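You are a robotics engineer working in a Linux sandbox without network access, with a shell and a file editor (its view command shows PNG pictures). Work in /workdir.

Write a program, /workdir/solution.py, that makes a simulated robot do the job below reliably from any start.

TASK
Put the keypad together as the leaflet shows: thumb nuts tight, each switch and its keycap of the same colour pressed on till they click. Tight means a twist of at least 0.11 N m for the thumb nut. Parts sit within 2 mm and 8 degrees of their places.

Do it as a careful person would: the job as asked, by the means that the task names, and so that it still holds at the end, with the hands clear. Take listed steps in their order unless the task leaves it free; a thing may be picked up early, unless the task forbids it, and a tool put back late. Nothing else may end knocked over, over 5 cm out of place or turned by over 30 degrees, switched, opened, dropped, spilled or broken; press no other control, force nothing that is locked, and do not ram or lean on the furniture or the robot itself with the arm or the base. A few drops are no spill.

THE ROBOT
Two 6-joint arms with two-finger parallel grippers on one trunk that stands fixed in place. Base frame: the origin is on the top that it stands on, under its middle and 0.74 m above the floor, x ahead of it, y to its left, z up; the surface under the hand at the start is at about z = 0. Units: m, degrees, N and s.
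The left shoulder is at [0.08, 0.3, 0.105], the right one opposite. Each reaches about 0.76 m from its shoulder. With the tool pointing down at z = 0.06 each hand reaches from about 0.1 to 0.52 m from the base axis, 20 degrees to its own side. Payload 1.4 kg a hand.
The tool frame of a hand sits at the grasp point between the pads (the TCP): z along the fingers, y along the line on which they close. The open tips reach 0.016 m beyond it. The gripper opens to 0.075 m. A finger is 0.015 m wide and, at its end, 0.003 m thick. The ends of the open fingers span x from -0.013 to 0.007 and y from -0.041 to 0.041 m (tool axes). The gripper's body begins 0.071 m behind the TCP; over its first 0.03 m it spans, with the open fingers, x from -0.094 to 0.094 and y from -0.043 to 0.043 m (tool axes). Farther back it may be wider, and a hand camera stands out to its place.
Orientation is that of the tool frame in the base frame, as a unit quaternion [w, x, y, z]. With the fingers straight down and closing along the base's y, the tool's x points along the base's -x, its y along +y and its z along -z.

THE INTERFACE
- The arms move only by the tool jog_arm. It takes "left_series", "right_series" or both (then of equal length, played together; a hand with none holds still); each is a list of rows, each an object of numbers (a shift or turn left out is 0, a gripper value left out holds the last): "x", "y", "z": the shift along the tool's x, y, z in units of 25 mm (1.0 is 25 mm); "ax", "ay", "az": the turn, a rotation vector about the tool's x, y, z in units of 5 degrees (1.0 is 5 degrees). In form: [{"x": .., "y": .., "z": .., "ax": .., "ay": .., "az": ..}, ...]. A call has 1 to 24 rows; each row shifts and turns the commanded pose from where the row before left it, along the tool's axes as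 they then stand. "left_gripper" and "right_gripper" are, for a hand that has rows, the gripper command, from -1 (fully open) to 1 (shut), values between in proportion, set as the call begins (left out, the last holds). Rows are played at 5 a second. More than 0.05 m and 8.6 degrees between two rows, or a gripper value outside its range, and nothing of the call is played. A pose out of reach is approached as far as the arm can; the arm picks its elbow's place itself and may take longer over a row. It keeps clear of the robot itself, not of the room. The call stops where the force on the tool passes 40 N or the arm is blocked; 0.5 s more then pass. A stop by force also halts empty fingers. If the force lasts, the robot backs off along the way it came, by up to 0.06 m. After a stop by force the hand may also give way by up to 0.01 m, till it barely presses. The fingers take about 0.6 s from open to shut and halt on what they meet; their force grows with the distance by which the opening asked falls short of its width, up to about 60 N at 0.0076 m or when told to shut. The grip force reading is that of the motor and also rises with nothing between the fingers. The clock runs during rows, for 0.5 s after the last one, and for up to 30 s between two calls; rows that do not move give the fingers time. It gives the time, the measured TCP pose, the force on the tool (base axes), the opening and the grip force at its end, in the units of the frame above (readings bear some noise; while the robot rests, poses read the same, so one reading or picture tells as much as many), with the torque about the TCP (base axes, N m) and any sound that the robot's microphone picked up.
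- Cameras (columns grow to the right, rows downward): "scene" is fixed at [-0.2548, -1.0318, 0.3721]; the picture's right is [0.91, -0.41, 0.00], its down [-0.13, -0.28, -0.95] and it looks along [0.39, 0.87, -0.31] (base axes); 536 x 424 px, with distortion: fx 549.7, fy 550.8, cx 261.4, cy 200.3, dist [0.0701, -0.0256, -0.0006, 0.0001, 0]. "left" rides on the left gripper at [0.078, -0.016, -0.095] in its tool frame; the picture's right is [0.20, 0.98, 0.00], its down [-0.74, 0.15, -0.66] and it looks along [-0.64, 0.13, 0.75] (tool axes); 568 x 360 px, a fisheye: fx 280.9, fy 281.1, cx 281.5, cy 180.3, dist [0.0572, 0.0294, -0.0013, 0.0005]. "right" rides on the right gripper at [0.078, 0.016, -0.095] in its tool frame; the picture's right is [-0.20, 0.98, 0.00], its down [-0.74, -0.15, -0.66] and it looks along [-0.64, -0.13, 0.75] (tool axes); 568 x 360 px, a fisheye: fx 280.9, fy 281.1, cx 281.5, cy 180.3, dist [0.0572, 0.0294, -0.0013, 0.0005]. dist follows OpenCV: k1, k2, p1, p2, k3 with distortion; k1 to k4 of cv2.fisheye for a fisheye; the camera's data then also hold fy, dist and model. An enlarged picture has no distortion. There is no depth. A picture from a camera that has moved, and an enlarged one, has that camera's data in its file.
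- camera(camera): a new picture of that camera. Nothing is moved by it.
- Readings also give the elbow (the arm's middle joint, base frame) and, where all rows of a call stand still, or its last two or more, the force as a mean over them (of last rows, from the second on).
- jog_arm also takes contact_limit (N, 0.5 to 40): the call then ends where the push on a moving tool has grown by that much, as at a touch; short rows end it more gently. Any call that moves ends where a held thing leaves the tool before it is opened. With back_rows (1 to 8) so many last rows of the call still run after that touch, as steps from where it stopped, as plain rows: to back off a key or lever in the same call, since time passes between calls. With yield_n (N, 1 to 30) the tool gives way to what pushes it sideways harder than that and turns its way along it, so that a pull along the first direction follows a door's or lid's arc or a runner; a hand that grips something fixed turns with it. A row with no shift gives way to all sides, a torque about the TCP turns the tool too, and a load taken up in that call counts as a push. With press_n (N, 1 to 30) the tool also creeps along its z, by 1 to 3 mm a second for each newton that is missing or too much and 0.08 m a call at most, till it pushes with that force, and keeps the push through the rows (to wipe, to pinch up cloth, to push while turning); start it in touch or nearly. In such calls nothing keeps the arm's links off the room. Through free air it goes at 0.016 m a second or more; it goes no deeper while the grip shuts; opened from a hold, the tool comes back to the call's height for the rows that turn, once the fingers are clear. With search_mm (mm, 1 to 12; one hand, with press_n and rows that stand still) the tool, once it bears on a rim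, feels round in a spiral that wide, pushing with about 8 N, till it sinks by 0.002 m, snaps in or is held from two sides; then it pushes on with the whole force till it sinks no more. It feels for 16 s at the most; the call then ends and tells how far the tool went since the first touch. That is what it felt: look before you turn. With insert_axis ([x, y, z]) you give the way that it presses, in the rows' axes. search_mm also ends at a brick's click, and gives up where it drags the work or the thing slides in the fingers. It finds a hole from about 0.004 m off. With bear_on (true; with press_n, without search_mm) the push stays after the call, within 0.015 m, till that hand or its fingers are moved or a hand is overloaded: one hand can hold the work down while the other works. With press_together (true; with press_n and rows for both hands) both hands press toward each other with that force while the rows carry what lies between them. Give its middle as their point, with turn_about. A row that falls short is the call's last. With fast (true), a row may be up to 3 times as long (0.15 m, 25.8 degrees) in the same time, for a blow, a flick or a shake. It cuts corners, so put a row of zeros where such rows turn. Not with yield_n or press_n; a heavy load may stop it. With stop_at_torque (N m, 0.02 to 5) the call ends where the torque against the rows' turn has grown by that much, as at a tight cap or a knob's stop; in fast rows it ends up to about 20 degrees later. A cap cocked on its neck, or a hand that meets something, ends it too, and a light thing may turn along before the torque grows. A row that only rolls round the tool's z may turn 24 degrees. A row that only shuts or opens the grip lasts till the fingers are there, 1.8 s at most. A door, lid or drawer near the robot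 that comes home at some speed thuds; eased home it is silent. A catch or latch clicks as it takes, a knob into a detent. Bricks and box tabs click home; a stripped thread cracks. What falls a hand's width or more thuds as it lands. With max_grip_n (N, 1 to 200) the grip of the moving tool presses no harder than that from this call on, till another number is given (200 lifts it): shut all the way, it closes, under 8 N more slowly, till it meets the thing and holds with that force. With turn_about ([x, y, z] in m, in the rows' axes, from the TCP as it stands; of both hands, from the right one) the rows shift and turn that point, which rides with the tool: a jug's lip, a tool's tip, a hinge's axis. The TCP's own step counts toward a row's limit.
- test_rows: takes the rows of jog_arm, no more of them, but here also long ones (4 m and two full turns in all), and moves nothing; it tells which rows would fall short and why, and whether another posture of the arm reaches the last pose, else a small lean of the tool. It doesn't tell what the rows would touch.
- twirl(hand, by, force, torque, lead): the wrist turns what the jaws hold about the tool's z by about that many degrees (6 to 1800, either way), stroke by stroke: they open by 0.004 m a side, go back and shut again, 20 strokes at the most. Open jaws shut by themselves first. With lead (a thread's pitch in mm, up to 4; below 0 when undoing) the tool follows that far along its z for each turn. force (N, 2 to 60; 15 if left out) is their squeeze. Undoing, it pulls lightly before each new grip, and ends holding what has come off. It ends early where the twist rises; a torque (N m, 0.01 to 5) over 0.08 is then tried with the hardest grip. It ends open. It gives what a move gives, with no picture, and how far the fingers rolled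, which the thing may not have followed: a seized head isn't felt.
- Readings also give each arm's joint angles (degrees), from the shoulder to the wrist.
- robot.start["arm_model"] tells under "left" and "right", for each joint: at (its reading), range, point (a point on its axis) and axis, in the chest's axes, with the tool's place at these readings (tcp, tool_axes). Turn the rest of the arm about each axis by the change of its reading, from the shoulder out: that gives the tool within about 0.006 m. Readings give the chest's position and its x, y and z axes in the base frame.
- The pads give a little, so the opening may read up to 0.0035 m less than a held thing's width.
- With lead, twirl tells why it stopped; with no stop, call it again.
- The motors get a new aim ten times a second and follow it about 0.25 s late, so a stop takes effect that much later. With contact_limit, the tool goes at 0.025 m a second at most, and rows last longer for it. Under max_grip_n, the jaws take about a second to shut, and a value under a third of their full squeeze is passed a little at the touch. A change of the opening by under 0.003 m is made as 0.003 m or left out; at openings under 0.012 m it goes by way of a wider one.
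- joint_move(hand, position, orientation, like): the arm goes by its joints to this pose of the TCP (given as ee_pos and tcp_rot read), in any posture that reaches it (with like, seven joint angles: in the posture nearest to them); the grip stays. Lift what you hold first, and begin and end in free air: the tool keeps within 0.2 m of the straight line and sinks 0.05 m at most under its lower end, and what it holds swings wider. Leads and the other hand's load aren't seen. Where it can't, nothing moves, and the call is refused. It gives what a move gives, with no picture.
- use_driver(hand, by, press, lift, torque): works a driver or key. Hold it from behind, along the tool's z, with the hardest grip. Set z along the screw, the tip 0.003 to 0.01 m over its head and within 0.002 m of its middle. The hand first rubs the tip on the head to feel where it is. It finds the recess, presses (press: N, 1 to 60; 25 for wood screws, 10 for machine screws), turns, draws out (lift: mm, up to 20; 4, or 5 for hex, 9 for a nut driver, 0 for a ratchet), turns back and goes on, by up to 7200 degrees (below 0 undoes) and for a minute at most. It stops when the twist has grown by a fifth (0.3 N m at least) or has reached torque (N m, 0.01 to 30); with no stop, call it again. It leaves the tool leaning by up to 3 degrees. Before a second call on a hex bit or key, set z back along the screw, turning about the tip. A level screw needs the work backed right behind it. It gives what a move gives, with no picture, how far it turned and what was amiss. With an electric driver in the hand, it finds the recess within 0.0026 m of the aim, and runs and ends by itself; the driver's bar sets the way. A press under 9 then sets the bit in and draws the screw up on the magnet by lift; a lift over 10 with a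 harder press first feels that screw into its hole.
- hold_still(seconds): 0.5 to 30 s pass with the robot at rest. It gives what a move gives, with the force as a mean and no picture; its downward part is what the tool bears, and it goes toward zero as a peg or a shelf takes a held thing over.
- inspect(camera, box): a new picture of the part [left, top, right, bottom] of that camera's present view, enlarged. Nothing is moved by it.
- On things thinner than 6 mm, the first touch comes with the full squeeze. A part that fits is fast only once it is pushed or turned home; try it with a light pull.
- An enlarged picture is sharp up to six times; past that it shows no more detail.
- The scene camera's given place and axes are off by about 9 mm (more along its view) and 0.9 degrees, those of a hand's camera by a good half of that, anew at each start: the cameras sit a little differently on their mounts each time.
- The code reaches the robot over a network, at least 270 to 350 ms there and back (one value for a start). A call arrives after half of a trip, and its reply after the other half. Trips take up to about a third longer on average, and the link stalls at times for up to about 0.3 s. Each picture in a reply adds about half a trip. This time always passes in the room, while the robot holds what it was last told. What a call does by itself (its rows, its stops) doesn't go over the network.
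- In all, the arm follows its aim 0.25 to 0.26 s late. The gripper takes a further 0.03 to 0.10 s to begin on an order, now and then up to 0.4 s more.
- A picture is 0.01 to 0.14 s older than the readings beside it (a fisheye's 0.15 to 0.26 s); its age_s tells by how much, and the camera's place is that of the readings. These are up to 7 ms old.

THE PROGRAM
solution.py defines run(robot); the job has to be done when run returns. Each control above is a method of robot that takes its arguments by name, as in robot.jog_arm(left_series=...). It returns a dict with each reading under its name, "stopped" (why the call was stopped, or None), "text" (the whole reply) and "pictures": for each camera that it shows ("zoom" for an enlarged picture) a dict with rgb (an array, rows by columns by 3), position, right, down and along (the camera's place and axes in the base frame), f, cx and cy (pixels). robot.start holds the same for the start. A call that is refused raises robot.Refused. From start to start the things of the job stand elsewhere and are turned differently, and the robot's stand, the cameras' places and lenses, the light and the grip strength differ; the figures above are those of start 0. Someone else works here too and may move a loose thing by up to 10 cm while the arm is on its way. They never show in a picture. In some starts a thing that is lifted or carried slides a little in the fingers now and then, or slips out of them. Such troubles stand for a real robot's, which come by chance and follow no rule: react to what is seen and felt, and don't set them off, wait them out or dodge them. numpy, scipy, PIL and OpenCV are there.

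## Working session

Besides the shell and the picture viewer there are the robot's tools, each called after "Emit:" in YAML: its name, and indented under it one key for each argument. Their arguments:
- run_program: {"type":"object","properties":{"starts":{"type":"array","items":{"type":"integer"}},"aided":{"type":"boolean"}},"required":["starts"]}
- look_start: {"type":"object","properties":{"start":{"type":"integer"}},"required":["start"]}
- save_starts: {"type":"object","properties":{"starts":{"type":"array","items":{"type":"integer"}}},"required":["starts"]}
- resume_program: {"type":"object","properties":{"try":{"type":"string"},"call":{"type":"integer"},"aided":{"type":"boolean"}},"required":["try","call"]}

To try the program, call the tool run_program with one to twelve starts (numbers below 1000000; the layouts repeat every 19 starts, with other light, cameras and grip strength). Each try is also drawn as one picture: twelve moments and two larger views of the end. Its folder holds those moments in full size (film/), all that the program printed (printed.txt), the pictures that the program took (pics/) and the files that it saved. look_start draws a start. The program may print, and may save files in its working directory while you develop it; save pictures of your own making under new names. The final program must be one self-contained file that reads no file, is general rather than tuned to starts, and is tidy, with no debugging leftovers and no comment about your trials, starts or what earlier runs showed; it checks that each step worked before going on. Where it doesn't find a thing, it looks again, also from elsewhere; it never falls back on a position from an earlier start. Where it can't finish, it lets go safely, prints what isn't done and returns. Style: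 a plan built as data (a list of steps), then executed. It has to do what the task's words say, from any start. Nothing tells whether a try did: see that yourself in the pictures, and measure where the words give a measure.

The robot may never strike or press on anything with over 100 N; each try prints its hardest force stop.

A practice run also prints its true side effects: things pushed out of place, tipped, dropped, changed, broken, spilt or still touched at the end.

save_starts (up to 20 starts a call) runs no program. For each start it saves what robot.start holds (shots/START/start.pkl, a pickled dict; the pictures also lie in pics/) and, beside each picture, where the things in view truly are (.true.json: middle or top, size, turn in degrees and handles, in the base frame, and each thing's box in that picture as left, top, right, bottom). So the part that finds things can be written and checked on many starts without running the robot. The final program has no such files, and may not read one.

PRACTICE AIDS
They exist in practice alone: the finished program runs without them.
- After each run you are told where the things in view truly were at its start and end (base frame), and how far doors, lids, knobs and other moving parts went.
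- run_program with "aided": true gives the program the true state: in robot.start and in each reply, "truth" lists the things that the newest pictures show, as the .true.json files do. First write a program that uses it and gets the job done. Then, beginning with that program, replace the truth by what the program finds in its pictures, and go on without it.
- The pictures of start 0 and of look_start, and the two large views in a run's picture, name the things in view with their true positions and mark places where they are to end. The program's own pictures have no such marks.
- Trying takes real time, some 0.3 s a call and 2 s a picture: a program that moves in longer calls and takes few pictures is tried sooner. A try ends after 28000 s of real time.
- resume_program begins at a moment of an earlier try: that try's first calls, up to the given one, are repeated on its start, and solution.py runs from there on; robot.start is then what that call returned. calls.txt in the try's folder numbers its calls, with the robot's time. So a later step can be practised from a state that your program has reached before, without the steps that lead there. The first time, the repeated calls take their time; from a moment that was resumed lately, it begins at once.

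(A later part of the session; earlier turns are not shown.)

```bash
cd /workdir; cat src/c_fit.py src/d_chain.py
```

```text
# ---------------------------------------------------------------- pictures and pose fitting

class View:
    """A picture with its lens and the camera's pose (eye) in the base frame."""

    def __init__(self, picture, eye):
        self.rgb = np.ascontiguousarray(picture["rgb"]) if "rgb" in picture else None
        self.eye = eye
        self.f = np.array([picture["f"], picture.get("fy", picture["f"])])
        self.c = np.array([picture["cx"], picture["cy"]])
        self.lens = picture.get("model") if "dist" in picture else None
        self.dist = np.asarray(picture.get("dist", ()), float)
        self.cues, self._channels, self.colours = {}, {}, None

    @property
    def size(self):
        return np.array(self.rgb.shape[1::-1])

    def project(self, points):
        """Pixels of points of the base frame."""
        P = apply(inv(self.eye), points)
        if self.lens == "fisheye":
            r = np.hypot(P[..., 0], P[..., 1]) + 1e-12
            a = np.arctan2(r, P[..., 2])
            bent = a * np.polyval(np.r_[self.dist[::-1], 1], np.minimum(a, 1.5) ** 2)
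            return P[..., :2] * (bent / r)[..., None] * self.f + self.c
        flat = P[..., :2] / np.maximum(P[..., 2:], 1e-3)
        if self.lens:
            r2 = np.minimum((flat ** 2).sum(-1, keepdims=True), 1.0)
            flat = flat * (1 + self.dist[0] * r2 + self.dist[1] * r2 ** 2)
        return flat * self.f + self.c

    def rays(self, pixels):
        """Directions, in the base frame, in which these pixels look."""
        flat = ((np.asarray(pixels, float) - self.c) / self.f).reshape(-1, 1, 2)
        if self.lens:
            lens = cv2.fisheye if self.lens == "fisheye" else cv2
            flat = lens.undistortPoints(flat, np.eye(3), self.dist)
        rays = unit(np.c_[flat.reshape(-1, 2), np.ones(len(flat))]) @ self.eye[:3, :3].T
        return rays.reshape(np.shape(pixels)[:-1] + (3,))

    def on_level(self, pixels, z):
        """Where the rays of these pixels meet the level z."""
        rays = self.rays(pixels)
        reach = (z - self.eye[2, 3]) / np.minimum(rays[..., 2:], -1e-3)
        return self.eye[:3, 3] + rays * reach

    def inside(self, pixels, margin=0):
        return np.all((pixels >= margin) & (pixels <= self.size - 1 - margin), axis=-1)

    def scale(self, point):
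        """Pixels per metre at a point."""
        return self.f[0] / max(apply(inv(self.eye), point)[2], 0.01)

    def channels(self, blur):
        """Brightness, two colour differences and the cue pictures, smoothed."""
        key = blur, tuple(map(id, self.cues.values()))
        if key not in self._channels:
            r, g, b = self.rgb.astype(np.float32).transpose(2, 0, 1)
            layers = [(r + g + b) / 3, 0.8 * (r - g), 0.7 * ((r + g) / 2 - b), *self.cues.values()]
            self._channels[key] = [cv2.GaussianBlur(np.float32(a), (0, 0), blur) for a in layers]
        return self._channels[key]


@dataclass
class Fit:
    """A fitted pose, the share of its visible edges that were found, and its uncertainty."""
    T: np.ndarray
    score: float = 0.0
    seen: float = 0.0
    cov: np.ndarray = field(default_factory=lambda: np.eye(6))


def visible_edges(view, shape, T, hiders):
    """Indices of the shape's edge points that show in the view, and which of them are outline."""
    eye = apply(inv(T), view.eye[:3, 3])
    toward = unit(eye - shape.points)
    f1, f2 = (toward * shape.n1).sum(1), (toward * shape.n2).sum(1)
    outline = (f1 > 0) != (f2 > 0)
    shown = outline | (~shape.smooth & (f1 > 0.05) & (f2 > 0.05))
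    shown &= np.abs((toward * shape.tangents).sum(1)) < 0.97
    index = np.flatnonzero(shown & view.inside(view.project(apply(T, shape.points)), 4))
    index = index[~shape.hides(eye, shape.points[index])]
    for other, where in hiders:
        back = inv(where)
        index = index[~other.hides(apply(back, view.eye[:3, 3]), apply(back @ T, shape.points[index]))]
    return index, outline[index] | shape.painted[index]


def edge_profiles(view, shape, T, index, outline, reach, use_cues):
    """Edge strength across each edge point: its pixel, the normal, the offsets and the strengths."""
    P = apply(T, shape.points[index])
    pixel = view.project(P)
    along = unit(view.project(P + 1e-4 * shape.tangents[index] @ T[:3, :3].T) - pixel)
    across = along[:, ::-1] * (1, -1)
    outward = view.project(P + 1e-4 * shape.out[index] @ T[:3, :3].T) - pixel
    across *= np.where((across * outward).sum(1) < 0, -1, 1)[:, None]
    stride = 1.0 if reach <= 12 else 2.0 if reach <= 30 else 3.0
    offsets = np.arange(-np.ceil(reach / stride) - 2, np.ceil(reach / stride) + 3) * stride
    grid = pixel[:, None] + offsets[None, :, None] * across[:, None]
    grids = [np.float32(grid + k * 1.5 * stride * along[:, None]) for k in (-1, 0, 1)]
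    layers = view.channels(0.8 * stride)[:None if use_cues else 3]
    values = np.array([sum(cv2.remap(a, g, None, cv2.INTER_LINEAR, borderMode=cv2.BORDER_REPLICATE)
                           for g in grids) / 3 for a in layers])
    drop = values[:, :, :-2] - values[:, :, 2:]
    level = values[0].mean(1, keepdims=True) + 25
    strength = np.sqrt((drop[:3] ** 2).sum(0)) / level
    cue = np.where(outline, shape.cue[index], "")
    for name, sign in (("light", 1), ("dark", -1)):
        strength[cue == name] *= sign * drop[0][cue == name] > 0
    for name, fall in zip(view.cues if use_cues else (), drop[3:]):
        strength[cue == name] = 0.6 * fall[cue == name].clip(0)
    return pixel, across, offsets[1:-1], strength


def edge_peaks(offsets, strength):
    """Local maxima of the profiles: their places to a fraction of a pixel and their weights."""
    left, middle, right = strength[:, :-2], strength[:, 1:-1], strength[:, 2:]
    peak = (middle >= left) & (middle > right) & (middle > 0.02)
    fraction = 0.5 * (left - right) / np.minimum(left - 2 * middle + right, -1e-9)
    place = offsets[1:-1] + (offsets[1] - offsets[0]) * fraction.clip(-0.5, 0.5)
    return place, np.where(peak, middle ** 2 / (middle ** 2 + 0.06 ** 2), 0)


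def fit_shape(views, shape, T, reaches, hiders=(), prior=None):
    """Draw the shape onto the edges in the views, searching so far (mm) round by round.

    prior is (pose, spreads of x, y, z in m, spreads of the turns about them in degrees).
    """
    T0, spread_p, spread_r = prior or (T, (0.03,) * 3, (30,) * 3)
    stiffness = np.diag(1 / np.r_[spread_p, np.multiply(spread_r, DEG)] ** 2)
    result = Fit(T)
    for reach_mm in reaches:
        found = []
        for view in views:
            index, outline = visible_edges(view, shape, T, hiders)
            if len(index):
                scale = view.scale(apply(T, shape.points[index].mean(0)))
                reach = float(np.clip(reach_mm * MM * scale, 2.5, 75))
                pixel, across, *profiles = edge_profiles(view, shape, T, index, outline, reach, reach > 5)
                found.append((view, index, reach, pixel, across, *edge_peaks(*profiles)))
        if not found:
            return Fit(T)
        for sharpness in (0.6, 0.45, 0.33, 0.25):
            centre = apply(T, shape.middle)
            H, hits, total = stiffness.copy(), 0.0, 0.0
            g = stiffness @ np.r_[apply(T0, shape.middle) - centre, rotvec(T0[:3, :3] @ T[:3, :3].T)]
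            for view, index, reach, pixel, across, place, merit in found:
                P = apply(T, shape.points[index])
                miss = place - ((view.project(P) - pixel) * across).sum(1)[:, None]
                width = max(reach * sharpness, 0.8)
                best = np.arange(len(P)), (merit * np.exp(-0.5 * (miss / (1.5 * width)) ** 2)).argmax(1)
                miss, weight = miss[best], shape.weight[index]
                pull = weight * merit[best] / (1 + (miss / width) ** 2) ** 2 / max(width, 1.5) ** 2
                C = apply(inv(view.eye), P)
                grad = across * view.f / C[:, 2:]
                grad = np.c_[grad, -(grad * C[:, :2]).sum(1) / C[:, 2]] @ view.eye[:3, :3].T
                J = np.c_[grad, np.cross(P - centre, grad)]
                H += J.T @ (J * pull[:, None])
                g += J.T @ (pull * miss)
                hits += weight @ (merit[best] * np.exp(-0.5 * (miss / 1.5) ** 2))
                total += weight.sum()
            step = np.linalg.solve(H, g)
            T = pose(p=centre + step[:3]) @ pose(rot(step[3:])) @ pose(p=-centre) @ T
        result = Fit(T, hits / total, total, np.linalg.inv(H))
    return result


def overhead(view, centre, half, grain):
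    """The view's picture as if its camera looked straight down, at grain metres a pixel."""
    height, count = view.eye[2, 3] - centre[2], int(2 * half / grain)
    corner = (view.eye[:2, 3] - centre[:2]) * (1, -1) / grain + (count - 1) / 2
    flat = View({"f": height / grain, "cx": corner[0], "cy": corner[1]},
                pose(np.diag([1.0, -1, -1]), view.eye[:3, 3]))
    points = flat.on_level(np.stack(np.meshgrid(np.arange(count), np.arange(count)), -1), centre[2])
    pixels = view.project(points)
    blur = 0.4 * grain * view.scale(centre)
    source = cv2.GaussianBlur(view.rgb, (0, 0), blur) if blur > 0.6 else view.rgb
    flat.rgb = cv2.remap(source, np.float32(pixels), None, cv2.INTER_LINEAR, borderMode=cv2.BORDER_REPLICATE)
    flat.valid = view.inside(pixels, 2) & (apply(inv(view.eye), points)[..., 2] > 0.01)
    return flat


def edge_field(flat, blur):
    """Edge directions as complex numbers of twice their angle, faint edges counting less."""
    layers = flat.channels(0.8)[:3]
    total = sum((cv2.Sobel(a, -1, 1, 0) + 1j * cv2.Sobel(a, -1, 0, 1)) ** 2 for a in layers)
    total = total / (4 * (cv2.GaussianBlur(layers[0], (0, 0), 3) + 25)) ** 2
    total = np.complex64(total / (np.abs(total) + 0.07 ** 2) * flat.valid)
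    pairs = total.view(np.float32).reshape(total.shape + (2,))
    return cv2.GaussianBlur(pairs, (0, 0), blur)


def match_shape(flat, shape, T, turns, scales=(1.0,), count=3, hiders=(), reach=None):
    """The likeliest poses of a level shape in an overhead view: T shifted, turned and raised."""
    index, _ = visible_edges(flat, shape, T, hiders)
    if len(index) < 8:
        return []
    P, centre = apply(T, shape.points[index]), apply(T, shape.middle)
    middle = flat.project(centre)
    places = (flat.project(P) - middle) @ (1, 1j)
    across = (flat.project(P + 1e-4 * shape.tangents[index] @ T[:3, :3].T) - middle) @ (1, 1j) - places
    across = -across ** 2 / np.abs(across) ** 2 * shape.weight[index] / shape.weight[index].sum()
    field_ = edge_field(flat, 1.2)
    spectrum = cv2.dft(field_)
    size = len(field_)
    columns, rows = np.meshgrid(np.arange(size), np.arange(size))
    allowed = np.hypot(columns - middle[0], rows - middle[1]) * flat.eye[2, 3] / flat.f[0] < (reach or 9)
    found = []
    for degrees, scale in itertools.product(turns, scales):
        spin = np.exp(-1j * degrees * DEG)
        spots = places * spin * scale
        template = np.zeros((size, size), np.complex64)
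        np.add.at(template, (np.rint(spots.imag).astype(int) % size, np.rint(spots.real).astype(int) % size),
                  across * spin ** 2)
        product = cv2.mulSpectrums(spectrum, cv2.dft(template.view(np.float32).reshape(size, size, 2)), 0,
                                   conjB=True)
        scores = cv2.idft(product, flags=cv2.DFT_SCALE)[..., 0] * allowed
        for _ in range(2):
            _, score, _, pixel = cv2.minMaxLoc(scores)
            cv2.circle(scores, pixel, 4, 0, -1)
            level = flat.eye[2, 3] - (flat.eye[2, 3] - centre[2]) / scale
            found.append((score, pose(p=flat.on_level(pixel, level)) @ turn(Z, degrees) @ pose(p=-centre) @ T))
    best = []
    for score, T in sorted(found, key=lambda item: -item[0]):
        pixel = flat.project(apply(T, shape.middle))
        if all(norm(pixel - other) > 4 or gap(T, B)[1] > 20 for _, B, other in best):
            best.append((score, T, pixel))
            if len(best) == count:
                break
    return [item[:2] for item in best]


# ---------------------------------------------------------------- kinematics

JOINTS = [0, 1, 3, 4, 5, 6]


class Chain:
    """One arm's joints: base, shoulder, elbow, wrist pitch, wrist lean and roll, in degrees."""

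    def __init__(self, model, chest):
        self.at = np.array(model["at"])[JOINTS]
        self.low, self.high = np.array(model["range"])[JOINTS].T
        self.points = np.array(model["point"])[JOINTS] + chest
        self.axes = unit(np.array(model["axis"])[JOINTS])
        self.tool = pose(Rotation.from_matrix(np.transpose(model["tool_axes"])).as_matrix(),
                         np.add(model["tcp"], chest))
        self.foot = self.points[0] * (1, 1, 0)
        wrist = self.points[5] + self.axes[5] * ((self.points[4] - self.points[5]) @ self.axes[5])
        self.wrist = apply(inv(self.tool), wrist)
        self.shoulder = norm(self.points[1, :2] - self.foot[:2]), self.points[1, 2]
        self.links = np.linalg.norm(np.diff(np.vstack([self.points[1:4], wrist]), axis=0), axis=1)
        outward = unit((wrist - self.foot) * (1, 1, 0))
        self.signs = np.sign([self.axes[0] @ Z, 1, 1, 1, self.axes[4] @ outward,
                              self.axes[5] @ self.tool[:3, 2]])
        self.zero = self._bends(self.tool)

    def frames(self, q):
        """The tool's pose, and the joints' points and axes."""
        R, t, points, axes = np.eye(3), np.zeros(3), [], []
        for point, axis, change in zip(self.points, self.axes, (q - self.at) * DEG):
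            points.append(R @ point + t)
            axes.append(R @ axis)
            step = rot(axes[-1] * change)
            R, t = step @ R, step @ (t - points[-1]) + points[-1]
        return pose(R, t) @ self.tool, np.array(points), np.array(axes)

    def forward(self, q):
        return self.frames(q)[0]

    def _bends(self, T):
        wrist = apply(T, self.wrist) - self.foot
        base = np.arctan2(wrist[1], wrist[0])
        x, _, z = (rot(-base * Z) @ T[:3, :3]).T
        pitch = np.arctan2(-z[0], -z[2])
        upper, fore, hand = self.links
        ahead = np.hypot(*wrist[:2]) + hand * np.sin(pitch) - self.shoulder[0]
        up = wrist[2] + hand * np.cos(pitch) - self.shoulder[1]
        span = np.hypot(ahead, up)
        if not abs(upper - fore) < span < upper + fore:
            return None
        elbow = np.pi - np.arccos((upper ** 2 + fore ** 2 - span ** 2) / (2 * upper * fore))
        shoulder = np.arctan2(ahead, up) - np.arctan2(fore * np.sin(elbow), upper + fore * np.cos(elbow))
        back = rot(pitch * Y) @ -X
        roll = np.arctan2(np.cross(back, x) @ z, back @ x)
        return np.array([base, shoulder, elbow, pitch - shoulder - elbow, np.arcsin(z[1]), roll]) / DEG

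    def solve(self, T, margin=0.0):
        """Joint angles for a tool pose, or None where they would not keep the margin to their stops."""
        bends = self._bends(T)
        if bends is None:
            return None
        middle = (self.low + self.high) / 2
        q = middle + wrap(self.at + self.signs * (bends - self.zero) - middle)
        return q if self.slack(q) >= margin else None

    def slack(self, q):
        return min((q - self.low).min(), (self.high - q).min())

    def lifted(self, q, height):
        """The posture swung up at the shoulder till the tool is about this much higher."""
        reach = max(norm((self.forward(q)[:3, 3] - self.foot)[:2]), 0.2)
        return q - np.eye(6)[1] * self.signs[1] * height / reach / DEG
```

```bash
cd /workdir; cat src/e_arm.py src/f_find.py
```

```text
# ---------------------------------------------------------------- the arms

class Trouble(Exception):
    """A step went wrong in a way that may be mended by trying again."""


DOWN = np.diag([-1.0, 1, -1])
WIDEST = 0.075
TIP = 0.016
STILL = {"z": 0}

# What the readings miss, as a mean and a spread: the joints' zeros (degrees), the sag of five joints,
# a turn (degrees) and a shift (mm) of the arm's foot, and a turn and a shift of the hand.
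ERROR_MEAN = np.array([0, 0.2, 0.3, -1, 0, 0, 0.15, -0.08, 0.71, 0.83, 1.26, 0, -1.45, 0,
                       0, 0, 0, 0, 0, 0, 0, 0, 0])
ERROR_SPREAD = np.array([0.35, 0.3, 0.3, 3.5, 2.5, 3, 0.03, 0.06, 0.1, 0.1, 0.3, 0.25, 0.2, 0.25,
                         4, 4, 2, 0.2, 0.2, 0.5, 1.5, 0.8, 0.6])


def eye_of(picture):
    axes = np.transpose([picture["right"], picture["down"], picture["along"]])
    return pose(Rotation.from_matrix(axes).as_matrix(), picture["position"])


def row_between(A, B):
    step = inv(A) @ B
    values = np.r_[step[:3, 3] / 0.025, rotvec(step[:3, :3]) / DEG / 5]
    return dict(zip(("x", "y", "z", "ax", "ay", "az"), values.tolist()))


class HandView(View):
    """A picture from a hand's camera, placed by the arm's readings."""

    def __init__(self, picture, arm):
        super().__init__(picture, None)
        self.arm, self.read, self.q, self.jaws = arm, arm.read, arm.q, jaws(round(arm.opening / MM))
        self.refresh()

    def refresh(self):
        """Take up what has since been learnt about the arm's errors."""
        self.tool = self.arm.corrected(self.read, self.q)
        self.eye, self.hiders = self.tool @ self.arm.mount, [(self.jaws, self.tool)]


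class Link:
    """The robot, its newest readings and the snaps that it has heard."""

    def __init__(self, robot):
        self.robot, self.readings, self.snaps = robot, dict(robot.start), 0

    def call(self, control, **arguments):
        try:
            reply = getattr(self.robot, control)(**arguments)
        except self.robot.Refused as refusal:
            raise Trouble(f"{control} was refused: {refusal}") from None
        self.readings.update(reply)
        self.snaps += any(line.startswith("heard") and ("snap" in line or "click" in line)
                          for line in reply["text"].splitlines())
        return reply


class Arm:
    """One arm. Its poses are corrected for what the readings miss, unless they are called read."""

    def __init__(self, link, name):
        start = link.robot.start
        self.link, self.name, self.side = link, name, 1 if name == "left" else -1
        self.chain = Chain(start["arm_model"][name], np.array(start["chest position"]))
        self.lens = {key: value for key, value in start["pictures"][name].items() if key != "rgb"}
        self.size = np.array(start["pictures"][name]["rgb"].shape[1::-1])
        self.stated_mount = self.mount = inv(self.read) @ eye_of(self.lens)
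        self.errors, self._at_start = ERROR_MEAN.copy(), 0.0
        self._at_start = self.leverage(self.chain.at)[:3, :14]
        self.part = self.grip = None
        self.mount_known, self.parking = False, self.q

    # ---- readings

    @property
    def read(self):
        w, x, y, z = self.link.readings[self.name + "_tcp_rot"]
        return pose(Rotation.from_quat([x, y, z, w]).as_matrix(), self.link.readings[self.name + "_ee_pos"])

    @property
    def q(self):
        return np.array(self.link.readings[self.name + "_joint angles"])[JOINTS]

    @property
    def opening(self):
        return self.link.readings[self.name + "_grip_width"]

    @property
    def force(self):
        return np.array(self.link.readings[self.name + "_ft_force"])

    @property
    def twist(self):
        """The torque on the tool about the vertical."""
        return self.link.readings[self.name + "_torque"][2]

    @property
    def pose(self):
        return self.corrected(self.read, self.q)

    def station(self, azimuth, radius, height, roll=0):
        """A pose with the tool pointing down; angles count outward, away from the other arm."""
        around = rot(Z * self.side * azimuth * DEG)
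        return pose(rot(Z * self.side * roll * DEG) @ around @ DOWN, self.chain.foot + around @ (radius, 0, height))

    def leverage(self, q):
        """How each of the errors shifts and turns the tool at these joint angles."""
        T, points, axes = self.chain.frames(q)
        p, R, same, none = T[:3, 3], T[:3, :3], np.eye(3), np.zeros((3, 3))
        joints = np.vstack([np.cross(axes, p - points).T, axes.T]) * DEG
        load = 10 * (np.cross(apply(T, (-0.03, 0, -0.09)) - points, -Z) * axes).sum(1)
        columns = np.hstack([joints, (joints * load)[:, 1:],
                             np.vstack([np.cross(same, p - self.chain.foot).T, same]) * DEG,
                             np.vstack([same, none]) * MM, np.vstack([none, R]) * DEG, np.vstack([R, none]) * MM])
        columns[:3, :14] -= self._at_start
        return columns

    def corrected(self, read, q):
        error = self.leverage(q) @ self.errors
        return pose(rot(error[3:]) @ read[:3, :3], read[:3, 3] + error[:3])

    def to_read(self, T, q):
        """What the readings are when the tool is at T, with the joints near q."""
        error = self.leverage(q) @ self.errors
        return pose(rot(-error[3:]) @ T[:3, :3], T[:3, 3] - error[:3])

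    def joints(self, T, margin=3.0):
        """Joint angles that bring the tool to T, or None."""
        q = self.chain.solve(T, margin - 12)
        for last in (margin - 3, margin):
            q = q if q is None else self.chain.solve(self.to_read(T, q), last)
        return q

    # ---- motion

    def play(self, rows, may_stop=False, **options):
        """Play rows. A stop is a trouble unless it may stop; then it tells whether it did."""
        for first in range(0, len(rows), 24):
            reply = self.link.call("jog_arm", **{self.name + "_series": rows[first:first + 24]}, **options)
            if reply["stopped"] and may_stop:
                return True
            if reply["stopped"]:
                raise Trouble(f"the {self.name} arm was {reply['stopped']}")
        return False

    def trace(self, poses, rest=0, **options):
        """Go through these read poses, taking the first one for where the tool stands."""
        return self.play([row_between(*pair) for pair in zip(poses, poses[1:])] + [STILL] * rest, **options)

    def aim(self, T):
        """The read pose that brings the tool to T."""
        q = self.joints(T, -3)
        if q is None:
            raise Trouble(f"a pose is out of the {self.name} arm's reach")
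        return self.to_read(T, q)

    def move(self, T, step=0.02, **options):
        """Go straight toward a pose, by as much as the readings say is missing."""
        start, goal = self.read, self.aim(T)
        distance, degrees = gap(start, goal)
        count = int(max(distance / step, degrees / 6)) + 1
        return self.trace([blend(start, goal, k / count) for k in range(count + 1)], **options)

    def settle(self, T, within=0.6 * MM, tries=4):
        """Go to a pose and mend what the joints' friction leaves over."""
        for _ in range(tries):
            self.move(T, rest=1)
            distance, degrees = gap(self.pose, T)
            if distance < within and degrees < within / MM:
                break

    def path(self, postures):
        """Read poses along the way by the joints from here through these postures."""
        poses, step = [self.chain.forward(self.q)], 0.03 if self.part else 0.045
        for a, b in zip([self.q] + postures, postures):
            for count in itertools.count(int(np.abs(b - a).max() / 12) + 1):
                leg = [self.chain.forward(a + (b - a) * k / count) for k in range(count + 1)]
                if np.all(np.max([gap(*pair) for pair in zip(leg, leg[1:])], 0) < (step, 8.4)):
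                    break
            poses += leg[1:]
        return poses

    def can_trace(self, poses):
        """Whether the robot itself finds these read poses within its reach and clear of its body."""
        poses = [poses[round(k)] for k in np.linspace(0, len(poses) - 1, min(len(poses), 25))]
        rows = [row_between(*pair) for pair in zip(poses, poses[1:])]
        return "fall short" not in self.link.call("test_rows", **{self.name + "_series": rows})["text"]

    def rise(self, height):
        """Go up by this much, swinging in where the arm can't go straight up."""
        goal = raised(self.pose, height)
        if self.joints(goal, 1) is None:
            self.trace(self.path([self.chain.lifted(self.q, height)]), rest=1)
        else:
            self.settle(goal, 0.2 * height, 3)

    def open(self, width):
        self.play([STILL], **{self.name + "_gripper": 1 - 2 * min(width / WIDEST, 1)})

    def shut(self, force):
        self.play([STILL] * 2, max_grip_n=force, **{self.name + "_gripper": 1})

    def wiggle(self, radius):
        """Go round in a level spiral and come back to its middle."""
        t = np.linspace(0, 1, 23)
        spiral = np.r_[radius * np.minimum(1.2 * t, 1) * np.exp(6j * np.pi * t), 0]
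        self.trace([shift(point.real, point.imag) @ self.read for point in spiral])

    def press(self, force, rows):
        """Push straight down with this force."""
        self.play([STILL] * rows, press_n=force, insert_axis=(-self.read[2, :3]).tolist())

    # ---- the hand's camera

    def camera(self, T=None):
        return View(self.lens, (self.pose if T is None else T) @ self.mount)

    def look(self, points=None, margin=0.0):
        """A picture: the whole view, or the part of it that shows these points with a margin (m)."""
        if points is None:
            return HandView(self.link.call("camera", camera=self.name)["pictures"][self.name], self)
        camera, points = self.camera(), np.atleast_2d(points)
        pixels = camera.project(points).clip(0, self.size)
        half = np.ptp(pixels, axis=0).max() / 2 + margin * camera.scale(points.mean(0))
        half = int(np.clip(half, 47, self.size[1] // 2))
        middle = ((pixels.min(0) + pixels.max(0)) / 2).clip(half, self.size - half).astype(int)
        box = [*(middle - half).tolist(), *(middle + half).tolist()]
        return HandView(self.link.call("inspect", camera=self.name, box=box)["pictures"]["zoom"], self)

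    def find_mount(self):
        """Find where the camera truly sits, from the outlines of the fingers."""
        self.open(0.07)
        views = [self.look(apply(self.pose, (0, y, 0.006)), 0.024) for y in (-0.035, 0.035)]
        for view in views:
            view.eye = self.stated_mount
        shape, prior = jaws(round(self.opening / MM, 1)), (np.eye(4), (0.008,) * 3, (0.4,) * 3)
        fits = [fit_shape(views, shape, shift(d * MM, y * MM, d * MM), (5, 3, 1.5, 0.8, 0.4), prior=prior)
                for y in (-5, 0, 5) for d in (-6, 0, 6)]
        best = max(fits, key=lambda fit: fit.score)
        if best.score > 0.35:
            self.mount, self.mount_known = inv(best.T) @ self.stated_mount, True


class Calibration:
    """Learns both arms' errors from things that are seen more than once, lie level or at a known height."""

    def __init__(self, arms):
        self.arms, self.sightings, self.places = arms, [], {}

    def add(self, view, fit, middle, key, level=False, height=None):
        """A fit of the thing known as key, whose middle and height are given in its own frame."""
        to_tool = inv(view.tool)
        point, R = apply(fit.T, middle), to_tool[:3, :3]
        self.places.setdefault(key, point)
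        spread = R @ (4 * fit.cov[:3, :3] + np.eye(3) * (0.8 * MM) ** 2) @ R.T
        tilt = np.sqrt(2 * np.trace(fit.cov[3:5, 3:5]) + (0.3 * DEG) ** 2) if level else np.inf
        self.sightings.append((view.arm, view.read, view.arm.leverage(view.q), key, apply(to_tool, point),
                               R @ fit.T[:3, 2], np.linalg.inv(np.linalg.cholesky(spread)), tilt,
                               None if height is None else height + middle[2]))
        for _ in range(2):
            self._adjust()

    def _adjust(self):
        count = len(ERROR_MEAN)
        spot = {key: 2 * count + 3 * k for k, key in enumerate(self.places)}
        H = np.diag(np.r_[np.tile(ERROR_SPREAD ** -2, 2), np.ones(3 * len(spot))])
        g = np.zeros(len(H))
        g[:2 * count] = np.concatenate([(ERROR_MEAN - arm.errors) / ERROR_SPREAD ** 2 for arm in self.arms])
        for arm, read, leverage, key, point, up, whiten, tilt, height in self.sightings:
            error = leverage @ arm.errors
            R = rot(error[3:]) @ read[:3, :3]
            lever, up, whiten = R @ point, R @ up, whiten @ R.T
            place, moves = read[:3, 3] + error[:3] + lever, leverage[:3] + np.cross(leverage[3:].T, lever).T
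            J, miss = np.zeros((6, count + 3)), np.zeros(6)
            J[:3], miss[:3] = whiten @ np.c_[moves, -np.eye(3)], whiten @ (self.places[key] - place)
            J[3:5, :count], miss[3:5] = np.cross(leverage[3:].T, up).T[:2] / tilt, -up[:2] / tilt
            if height is not None:
                J[5, :count], miss[5] = moves[2] / MM, (height - place[2]) / MM
            trust = 1 / (1 + np.repeat([norm(miss[:3]), norm(miss[3:5]), miss[5]], (3, 2, 1)) ** 2 / 9)
            index = np.r_[self.arms.index(arm) * count + np.arange(count), spot[key] + np.arange(3)]
            H[np.ix_(index, index)] += J.T @ (J * trust[:, None])
            g[index] += J.T @ (trust * miss)
        step = np.linalg.solve(H, g)
        for k, arm in enumerate(self.arms):
            arm.errors += step[k * count:(k + 1) * count]
        for key, first in spot.items():
            self.places[key] = self.places[key] + step[first:first + 3]


# ---------------------------------------------------------------- finding things in pictures

HUES = {"red": 2, "orange": 23, "yellow": 47, "green": 133, "blue": 225, "purple": 277, "brass": 39}
USUAL_SCORE = {"case": 0.8, "board": 0.85, "plate": 0.85, "nut": 0.78, "switch": 0.72, "keycap": 0.9}
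HUE_BANDS = ((-25, 13), (13, 70), (105, 160), (200, 250), (250, 310))


def colours(view):
    """Hue (degrees), saturation and greenness of each pixel."""
    if view.colours is None:
        rgb = cv2.GaussianBlur(view.rgb, (0, 0), 0.6 if view.lens else 1.2).astype(np.float32) + 3
        hue, saturation, _ = cv2.cvtColor(rgb / 258, cv2.COLOR_RGB2HSV).transpose(2, 0, 1)
        view.colours = wrap(hue - 150) + 150, saturation, np.log(rgb[..., 1] ** 2 / rgb[..., 0] / rgb[..., 2])
    return view.colours


def tinted(view, low, high):
    """Which pixels have a strong colour within these hues."""
    hue, saturation, _ = colours(view)
    return (hue > low) & (hue <= high) & (saturation > np.where((hue > 15) & (hue < 70), 0.5, 0.42))


def set_tint(view, hue):
    """Mark the pixels of this hue that are more strongly coloured than the table and the trays."""
    hues, saturation, _ = colours(view)
    near = np.abs(hues - hue) < (19 if hue < 70 else 26)
    ground = saturation[near & (saturation < 0.46)]
    least = np.percentile(ground, 70) + 0.12 if len(ground) > 0.08 * near.size else 0
    view.cues["tint"] = np.float32(near & (saturation > np.clip(least, 0.33, 0.52)))


def cover(view, placed, margin=0):
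    """Which pixels the given shapes, each with its pose, cover."""
    mask = np.zeros(view.size[::-1], np.uint8)
    for shape, T in placed:
        for solid in shape.solids:
            corners = apply(T, solid[2])
            points = np.vstack([corners, ((corners[:, None] + corners) / 2).reshape(-1, 3)]) if view.lens else corners
            cv2.fillConvexPoly(mask, cv2.convexHull(np.int32(view.project(points).clip(-3000, 3000))), 1)
    return cv2.dilate(mask, np.ones((2 * margin + 1,) * 2, np.uint8)) > 0


def blobs(view):
    """Coloured patches as large as a small part would be: their hues, places and outlines."""
    found = []
    for band in HUE_BANDS:
        mask = tinted(view, *band) & ~cover(view, view.hiders)
        mask = cv2.morphologyEx(np.uint8(mask), cv2.MORPH_CLOSE, np.ones((3, 3), np.uint8))
        for outline in cv2.findContours(mask, cv2.RETR_EXTERNAL, cv2.CHAIN_APPROX_SIMPLE)[0]:
            if len(outline) < 4:
                continue
            outline = cv2.convexHull(outline)[:, 0]
            centre, sides, _ = cv2.minAreaRect(outline)
            place = view.on_level(np.array(centre), 0.009)
            distance = norm(place - view.eye[:3, 3])
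            scale = view.f[0] / distance * MM
            if distance < 0.62 and 9 < max(sides) / scale < 36 and min(sides) / scale > 4.5:
                patch = cv2.fillConvexPoly(np.zeros_like(mask), outline, 1) & mask
                found.append((float(np.median(colours(view)[0][patch > 0])), place, outline))
    return found


def coloured_area(view, kind, T):
    """Which pixels the coloured body of a small part would fill."""
    mask = np.zeros(view.size[::-1], np.uint8)
    solids = SHAPES[kind].solids
    for _, _, corners, cue in solids[::1 if apply(inv(T), view.eye[:3, 3])[2] > 5 * MM else -1]:
        pixels = np.int32(view.project(apply(T, corners)).clip(-3000, 3000) * 16)
        cv2.fillConvexPoly(mask, cv2.convexHull(pixels), int(cue == "tint"), shift=4)
    return mask


def outlines_of(mask, pixels_per_mm):
    """Convex outlines of a mask's patches, without slivers."""
    for operation, width in ((cv2.MORPH_OPEN, 0.9), (cv2.MORPH_CLOSE, 2.0)):
        mask = cv2.morphologyEx(mask, operation, np.ones((int(width * pixels_per_mm / 2) * 2 + 1,) * 2, np.uint8))
    return [cv2.convexHull(c)[:, 0] for c in cv2.findContours(mask, cv2.RETR_EXTERNAL, cv2.CHAIN_APPROX_SIMPLE)[0]]


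@functools.lru_cache(None)
def silhouettes(kind):
    """Turns of a small part, and how far its colour reaches from its middle in 32 directions in each."""
    view = View({"rgb": np.zeros((120, 120, 3), np.uint8), "f": 1000, "cx": 60, "cy": 60}, shift(z=-0.25))
    turns, reaches = [], []
    for tilt in range(0, 181, 9):
        for side in range(0, 90, 90 if kind == "nut" else 10):
            R = rot(X * tilt * DEG) @ rot(Z * side * DEG)
            outlines = outlines_of(coloured_area(view, kind, pose(R, -R @ SHAPES[kind].middle)), 4)
            for spin in range(0, 360, 10) if outlines else ():
                turns.append(rot(Z * spin * DEG) @ R)
                points = (np.vstack(outlines) - 60) / 4000 @ rot(Z * spin * DEG)[:2, :2].T
                reaches.append((points @ circle(2, sides=32).T).max(0))
    return np.array(turns), np.array(reaches)


def rough_poses(view, kind, outline, distance, count):
    """Poses in which the part has about this outline: upright first, then the best others."""
    rays = view.rays(outline)
    basis, ring = swing(Z, unit(rays.mean(0))), circle(2, sides=32)
    rays = rays @ basis
    reach = (rays[:, :2] / rays[:, 2:] @ ring.T).max(0)
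    turns, reaches = silhouettes(kind)
    centred = np.eye(32) - ring @ ring.T / 16
    scale = (reaches @ centred @ reach / ((reaches @ centred) ** 2).sum(1) + 0.5 / distance) / 1.5
    misfit = np.linalg.norm((reaches * scale[:, None] - reach) @ centred, axis=1) / scale
    turns = basis @ turns
    chosen = [np.argmin(misfit + (turns[:, 2, 2] < 0.99))]
    for _ in range(count):
        chosen.append(np.argmin(misfit))
        misfit[turns[:, :, 2] @ turns[chosen[-1], :, 2] > 0.95] = np.inf
    poses = []
    for index in chosen:
        offset = ring.T @ (reach - scale[index] * reaches[index]) / 16
        R = turns[index] if poses else swing(turns[index, :, 2], Z) @ turns[index]
        poses.append(pose(R, view.eye[:3, 3] + basis @ np.r_[offset, 1] / scale[index] - R @ SHAPES[kind].middle))
    return poses


def likeness(view, kind, fit, hiders):
    """How well a fit of a small part explains the picture's edges and colour; about 1 when it is right."""
    drawn = coloured_area(view, kind, fit.T) > 0
    around = cover(view, [(SHAPES[kind], fit.T)], int(2 * MM * view.scale(fit.T[:3, 3]))) & ~cover(view, hiders)
    shown = view.cues["tint"] > 0
    overlap = (drawn & shown & around).sum() / max(((drawn | shown) & around).sum(), 1)
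    return fit.score / USUAL_SCORE[kind] * min(1.0, overlap / 0.78)


def recognise(view, hue, near, kinds=SMALL, hiders=()):
    """The small part of this hue that is nearest to a place in an enlarged picture: its kind and fit."""
    set_tint(view, hue)
    hiders, scale, pixel = view.hiders + list(hiders), view.scale(near) * MM, view.project(near)
    outlines = [outline for outline in outlines_of(np.uint8(view.cues["tint"]), scale)
                if 40 < cv2.contourArea(outline) / scale ** 2 < 800]
    kinds = [kind for kind in kinds if kind != "nut" or abs(hue - HUES["brass"]) < 22]
    best = None, Fit(np.eye(4))
    if not outlines:
        return best
    outline = min(outlines, key=lambda points: norm(points.mean(0) - pixel))
    distance = norm(view.on_level(outline.mean(0), near[2]) - view.eye[:3, 3])
    starts = {kind: rough_poses(view, kind, outline, distance, 10) for kind in kinds}
    for rank, kind in itertools.product(range(11), kinds):
        if rank and kind == kinds[0] and best[1].score > 0.95 - 0.015 * rank:
            break
        fit = fit_shape([view], SHAPES[kind], starts[kind][rank], (2, 1, 0.6, 0.3), hiders)
        if fit.score / USUAL_SCORE[kind] > best[1].score:
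            off_level = abs(apply(fit.T, SHAPES[kind].middle)[2] - near[2])
            fit.score = likeness(view, kind, fit, hiders) / (1 + (off_level / 0.06) ** 3)
            best = max(best, (kind, fit), key=lambda found: found[1].score)
    return best


def hue_of(view, kind, T):
    """The hue that a part shows where it is fitted."""
    hue, saturation, _ = colours(view)
    patch = cover(view, [(SHAPES[kind], T)]) & ~cover(view, view.hiders)
    patch &= saturation >= np.percentile(saturation[patch], 50)
    return float(np.median(hue[patch]))
```

```bash
cd /workdir; cat src/g_room.py; cat lib.py
```

```text
# ---------------------------------------------------------------- the things and the room

class Thing:
    """A part of the keypad, and where it was last seen."""

    def __init__(self, kind, colour=None):
        self.kind, self.colour, self.shape = kind, colour, SHAPES[kind]
        self.hue = HUES.get(colour)
        self.sighting = self.key = self.case = self.site = None
        self.found, self.score, self.looks = False, 0.0, 0

    def __str__(self):
        return f"{self.colour or ''} {self.kind}".strip()

    @property
    def T(self):
        if self.site is not None:
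            return self.case.T @ self.site
        arm, read, q, in_tool = self.sighting
        return arm.corrected(read, q) @ in_tool

    @property
    def middle(self):
        return apply(self.T, self.shape.middle)

    def seen(self, view, T, moved=False):
        self.sighting, self.found = (view.arm, view.read, view.q, inv(view.tool) @ T), True
        if moved or self.key is None:
            self.key, self.looks = object(), 0

    def left_by(self, arm):
        self.sighting, self.key = (arm, arm.read, arm.q, arm.grip), None

    def alike(self, T, like):
        """Of the poses in which the thing looks as it does at T, the one nearest to another."""
        degrees = heading((inv(T) @ like)[:3, 0] + np.cross((inv(T) @ like)[:3, 1], Z))
        return T @ turn(Z, degrees - wrap(degrees, SYMMETRY[self.kind]))


SYMMETRY = {"case": 360, "board": 360, "plate": 180, "nut": 1e-3, "switch": 90, "keycap": 90}
CELL, CORNER, CELLS = 0.003, np.array([-0.3, -0.96]), (400, 640)
GROUND = np.dstack([np.moveaxis(np.indices(CELLS) + 0.5, 0, -1) * CELL + CORNER, np.zeros(CELLS)])
TRAY, STAND = 0.006, 0.014
LEAFLETS_FROM, LEAFLET_SLOPE = 0.41, 1.8
BLOCKED = 50.0


def cells(points):
    index = ((np.asarray(points)[..., :2] - CORNER) / CELL).astype(int).clip(0, np.array(CELLS) - 1)
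    return index[..., 0], index[..., 1]


def stamp(layer, points, value):
    """Fill the cells under the hull of these points."""
    return cv2.fillConvexPoly(layer, cv2.convexHull(np.int32(np.transpose(cells(points)[::-1]))), float(value))


def under(points, margin=0.0):
    return widen(stamp(np.zeros(CELLS, np.uint8), points, 1), margin) > 0


def disc(radius):
    return cv2.getStructuringElement(cv2.MORPH_ELLIPSE, (2 * round(radius / CELL) + 1,) * 2)


def widen(layer, margin):
    return cv2.dilate(layer, disc(margin))


def without_specks(mask, radius):
    return cv2.morphologyEx(np.uint8(mask), cv2.MORPH_OPEN, disc(radius)) > 0


class Room:
    """Heights of what stays where it is. What isn't green table or a tray is taken to stand in the way."""

    def __init__(self, arms):
        self.arms, self.views, self.first_seen = arms, [], {}
        self.floor = self.tall = self.bare = self.inside = None

    @staticmethod
    def ground_in(view):
        """For each cell: 0 where the view doesn't show it, 2 where it shows bare table, else 1."""
        greenness = colours(view)[2]
        picture = 1 + cv2.medianBlur(np.uint8((greenness > 0.29) & (greenness < 0.8)), 5)
        picture[cover(view, view.hiders, 4)] = 0
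        near = np.linalg.norm(GROUND - view.eye[:3, 3], axis=-1) < 0.7
        return cv2.remap(picture, np.float32(view.project(GROUND)), None, cv2.INTER_NEAREST) * near

    def chart(self, things, afresh=False):
        for view in self.views:
            if afresh or not hasattr(view, "ground"):
                view.refresh()
                view.ground = self.ground_in(view)
        ground = np.max([view.ground for view in self.views], 0)
        green = ground == 2
        table = np.vstack([GROUND[without_specks(green, 0.02)][:, :2], [(0.38, 0.33), (0.38, -0.33)]])
        table = table[ConvexHull(table).vertices]
        self.inside = under(np.vstack([table, table * (0, 1) + (CORNER[0], 0)]))

        self.floor, known = np.zeros(CELLS, np.float32), green.copy()
        for kind, thing in self.first_seen.items():
            if kind == "case":
                known |= under(apply(thing.T, thing.shape.corners), 0.02)
                continue
            T = thing.T @ turn(Z, 180 * (thing.T[0, 1] < 0))
            tray = under(apply(T, prism(oblong(215, 255, at=(0, -88)), 0, 0) * MM), 0.012) & ~green
            self.floor[without_specks(tray, 0.006)] = TRAY
            stamp(self.floor, apply(T, thing.shape.corners * (0.9, 0.4, 1)), STAND)
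            known |= tray
        strange = without_specks(~known, 0.015)
        self.bare = self.inside & ~strange & (self.floor == 0)

        far = strange & (GROUND[..., 0] > LEAFLETS_FROM)
        count = np.cumsum(far, 0)
        depth = (count - np.maximum.accumulate(np.where(far, 0, count), 0)) * CELL
        least = np.where(strange, 0.05, 0).astype(np.float32)
        for thing in things:
            least[under(apply(thing.T, thing.shape.corners), 0.035)] = 0
        for arm in self.arms:
            plate = under(arm.chain.foot + prism(oblong(76, 204), 0, 0) * MM)
            self.floor[plate], self.bare[plate], least[widen(np.uint8(plate), 0.02) > 0] = 0.02, False, 0
        self.tall = np.float32(np.where(self.inside, np.maximum(least, depth * LEAFLET_SLOPE), 9))


@functools.lru_cache(None)
def hand_points(opening_mm, side):
    """Points all over the fingers, the gripper's body and the camera, in the tool frame."""
    points = []
    for low, high in zip(np.array(FINGER), np.array(FINGER[1:])):
        for z, back, front, thick in (low, (low + high) / 2):
            for x in np.linspace(back, front, 2 + int((front - back) / 22)):
                across = (0, thick) if z > -12 else (thick,)
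                points += [(x, sign * (opening_mm / 2 + y), z) for sign in (1, -1) for y in across]
    points += [(x, y, -62) for x in (-94, -60, -25, 8) for y in (-1, 0, 1) * np.array(max(43, opening_mm / 2 + 24))]
    points += [(x, y, z) for x, y in circle(64, (-44, 0), 6) for z in (-100, -150)]
    points += [(78 + x, -16 * side + y, -102 + z) for x, y in circle(40, sides=6) for z in (-14, 12)]
    return np.array(points + [(x, -8 * side, -112) for x in (10, 35)]) * MM


def link_balls(joints, axes):
    """Balls (middles, radii) that fill an arm: its foot and upper arm first, then forearm and wrist."""
    shoulder, elbow, wrist = joints[1:4]
    above = unit(np.cross(wrist - elbow, axes[2])) * 0.03
    return (np.array([joints[0] * (1, 1, 0.6), *(shoulder + (elbow - shoulder) * k / 4 for k in range(5)),
                      *(elbow + (wrist - elbow) * k / 4 + above * (1 - k / 4) for k in range(1, 5)),
                      joints[4] + 0.035 * unit(joints[4] - joints[5] - axes[5] * (axes[5] @ (joints[4] - joints[5])))]),
            np.array([45, 48, 34, 34, 34, 48, 40, 36, 34, 38, 42]) * MM)


POLE = np.array([(0, 0, 0)] + [(0, 0, 0.05 * k) for k in range(1, 10)]), np.array([0.06] + [0.025] * 9)
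AROUND = np.vstack([np.c_[circle(2, sides=8), np.zeros(8)], -Z])


class Space:
    """The room with the given things in it, for telling how safe an arm's posture is."""

    def __init__(self, room, things, margin=0.009):
        self.room, self.low = room, np.zeros(CELLS, np.float32)
        solids = [apply(T, solid[2]) for thing in things for T in [thing.T] for solid in thing.shape.solids]
        for corners in sorted(solids, key=lambda corners: corners[:, 2].max()):
            stamp(self.low, corners, corners[:, 2].max())
        self.clearance = cv2.distanceTransform(np.uint8(room.bare & (self.low == 0)), cv2.DIST_L2, 5) * CELL
        self.low = np.maximum(self.low, room.floor)
        self.near_low = widen(np.where(self.low > TRAY * 1.5, self.low + 0.008, self.low), 0.006)
        self.tall, self.near_tall = widen(room.tall, margin), widen(room.tall, margin + 0.021)
        self.bodies = {}
        for arm, other in itertools.permutations(room.arms):
            balls = link_balls(*other.chain.frames(other.parking)[1:])
            hand = apply(other.chain.forward(other.parking), [(-0.044, 0, -0.1), (-0.04, 0, -0.04), (0.07, 0, -0.1)])
            self.bodies[arm] = np.vstack([POLE[0], balls[0], hand]), np.r_[POLE[1], balls[1], 0.05, 0.07, 0.035]

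    def risk(self, arm, q, opening, load=None):
        """0 in free air, more when near or on something, over BLOCKED in something. load: points in the tool frame."""
        read, joints, axes = arm.chain.frames(q)
        middles, radii = link_balls(joints, axes)
        hand = hand_points(round(opening / MM), arm.side)
        hand = apply(arm.corrected(read, q), hand if load is None else np.vstack([hand, load]))
        limbs = (middles[3:, None] + radii[3:, None, None] * AROUND).reshape(-1, 3)
        points = np.vstack([hand, limbs])
        at, z = cells(points), np.maximum(points[:, 2], 0)
        others = self.bodies[arm]
        room = min((cdist(points, others[0]) - others[1]).min(), (cdist(hand, middles[:5]) - radii[:5]).min())
        dug = max((self.low[at] - points[:, 2]).max(), 0) / MM
        hits = (self.tall[at] > z).sum() + max(dug - 7, 0) + max(0.012 - room, 0) / MM
        return (0.1 * (self.near_low[at] > z).sum() + 0.15 * (self.near_tall[at] > z).sum() + 2.5 * min(dug, 7)
                + 0.4 * np.clip((0.035 - room) / MM, 0, 23) + (BLOCKED + hits if hits > 0 else 0))

    def cost(self, arm, poses, opening, load=None):
        """How awkward the worst of these tool poses is; infinite if one can't be taken."""
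        worst = 0.0
        for T in poses:
            q = arm.joints(T)
            risk = np.inf if q is None else self.risk(arm, q, opening, load)
            if risk >= BLOCKED:
                return np.inf
            worst = max(worst, risk + max(14 - arm.chain.slack(q), 0) / 4 + abs(q[5]) / 120)
        return worst

    def routes(self, arm, goal, opening, load=None):
        """Lists of postures that lead safely to the goal posture, the better ones first."""
        start, chain = arm.q, arm.chain

        @functools.lru_cache(None)
        def risks(a, b):
            a, b = np.array(a), np.array(b)
            count = int(np.abs((b - a) * (1, 1, 1, 0.6, 0.6, 0.4)).max() / 2.5) + 1
            return [self.risk(arm, a + (b - a) * k / count, opening, load) for k in range(1, count + 1)]

        def drawn_in(q, radius, roll):
            via = arm.joints(arm.station(0, radius, 0.13), 0)
            return np.r_[q[0], via[1:5], roll]

        ends = [[], *([chain.lifted(start, h)] for h in (0.03, 0.07))]
        ways = [[[], [chain.lifted(goal, 0.03)], [chain.lifted(goal, 0.07)]]]
        ways += [[[drawn_in(start, radius, roll), drawn_in(goal, radius, roll), *last]
                  for roll in (start[5], goal[5], 0, 90, -90) for last in ([], [chain.lifted(goal, 0.05)])]
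                 for radius in (0.26, 0.21, 0.32)]
        limit = max(BLOCKED - 1, self.risk(arm, start, opening, load) + 2)
        fair = 1 + max(self.risk(arm, q, opening, load) for q in (start, goal))
        rough = []
        for way in ways:
            for middle, first in itertools.product(way, ends):
                route = [start, *first, *middle, goal]
                along = []
                for a, b in zip(route, route[1:]):
                    along += risks(tuple(a), tuple(b)) if max(along, default=0) <= limit else []
                if sum(along) <= 2 * fair and max(along) <= fair:
                    yield route[1:]
                elif max(along) <= limit:
                    rough.append((sum(along), route[1:]))
        yield from (route for _, route in sorted(rough, key=lambda item: item[0]))
"""dev: all of src + debugging helpers"""
import pickle,glob,os,sys,time
for _f in sorted(glob.glob('/workdir/src/*.py')): exec(compile(open(_f).read(),_f,'exec'))
np.set_printoptions(precision=2,suppress=True,linewidth=200)
def draw(view,shape,T,hiders=(),im=None,col=(0,255,255),s=1):
    if im is None:
        im=view.rgb[:,:,::-1].copy(); im=cv2.resize(np.uint8(255*(im/255.)**0.7),None,fx=s,fy=s,interpolation=cv2.INTER_CUBIC)
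    i,o=visible_edges(view,shape,T,hiders)
    for u in view.project(apply(T,shape.points[i])):
        u=(u+0.5)*s-0.5; cv2.circle(im,(int(round(u[0]*16)),int(round(u[1]*16))),8,col,-1,cv2.LINE_AA,4)
    return im
def grid(ims,cols,out,scale=1):
    h=max(i.shape[0] for i in ims); w=max(i.shape[1] for i in ims); rows=(len(ims)+cols-1)//cols
    M=np.zeros((rows*h,cols*w,3),np.uint8)
    for k,i in enumerate(ims):
        r,c=divmod(k,cols); M[r*h:r*h+i.shape[0],c*w:c*w+i.shape[1]]=i
    if scale!=1: M=cv2.resize(M,None,fx=scale,fy=scale,interpolation=cv2.INTER_AREA)
    cv2.imwrite(out,M)
def crop(im,u,half,s=1):
    u=np.int32(np.array(u)*s); h=int(half*s); p=cv2.copyMakeBorder(im,h,h,h,h,cv2.BORDER_CONSTANT)
    u=np.clip(u,0,np.array(im.shape[1::-1])); return p[u[1]:u[1]+2*h,u[0]:u[0]+2*h]
def load(run):
    L=pickle.load(open(run+'/log.pkl','rb'))
    for p in L[1]: p['rgb']=cv2.imdecode(p['rgb'],1)
    return L
def tpose(t): return pose(rot(Z*t['yaw']*DEG),[*t['centre'][:2],t['foot_top_z'][0]])
def six(T): return np.r_[T[:3,3]*1e3,rotvec(T[:3,:3])/DEG].round(2)
```

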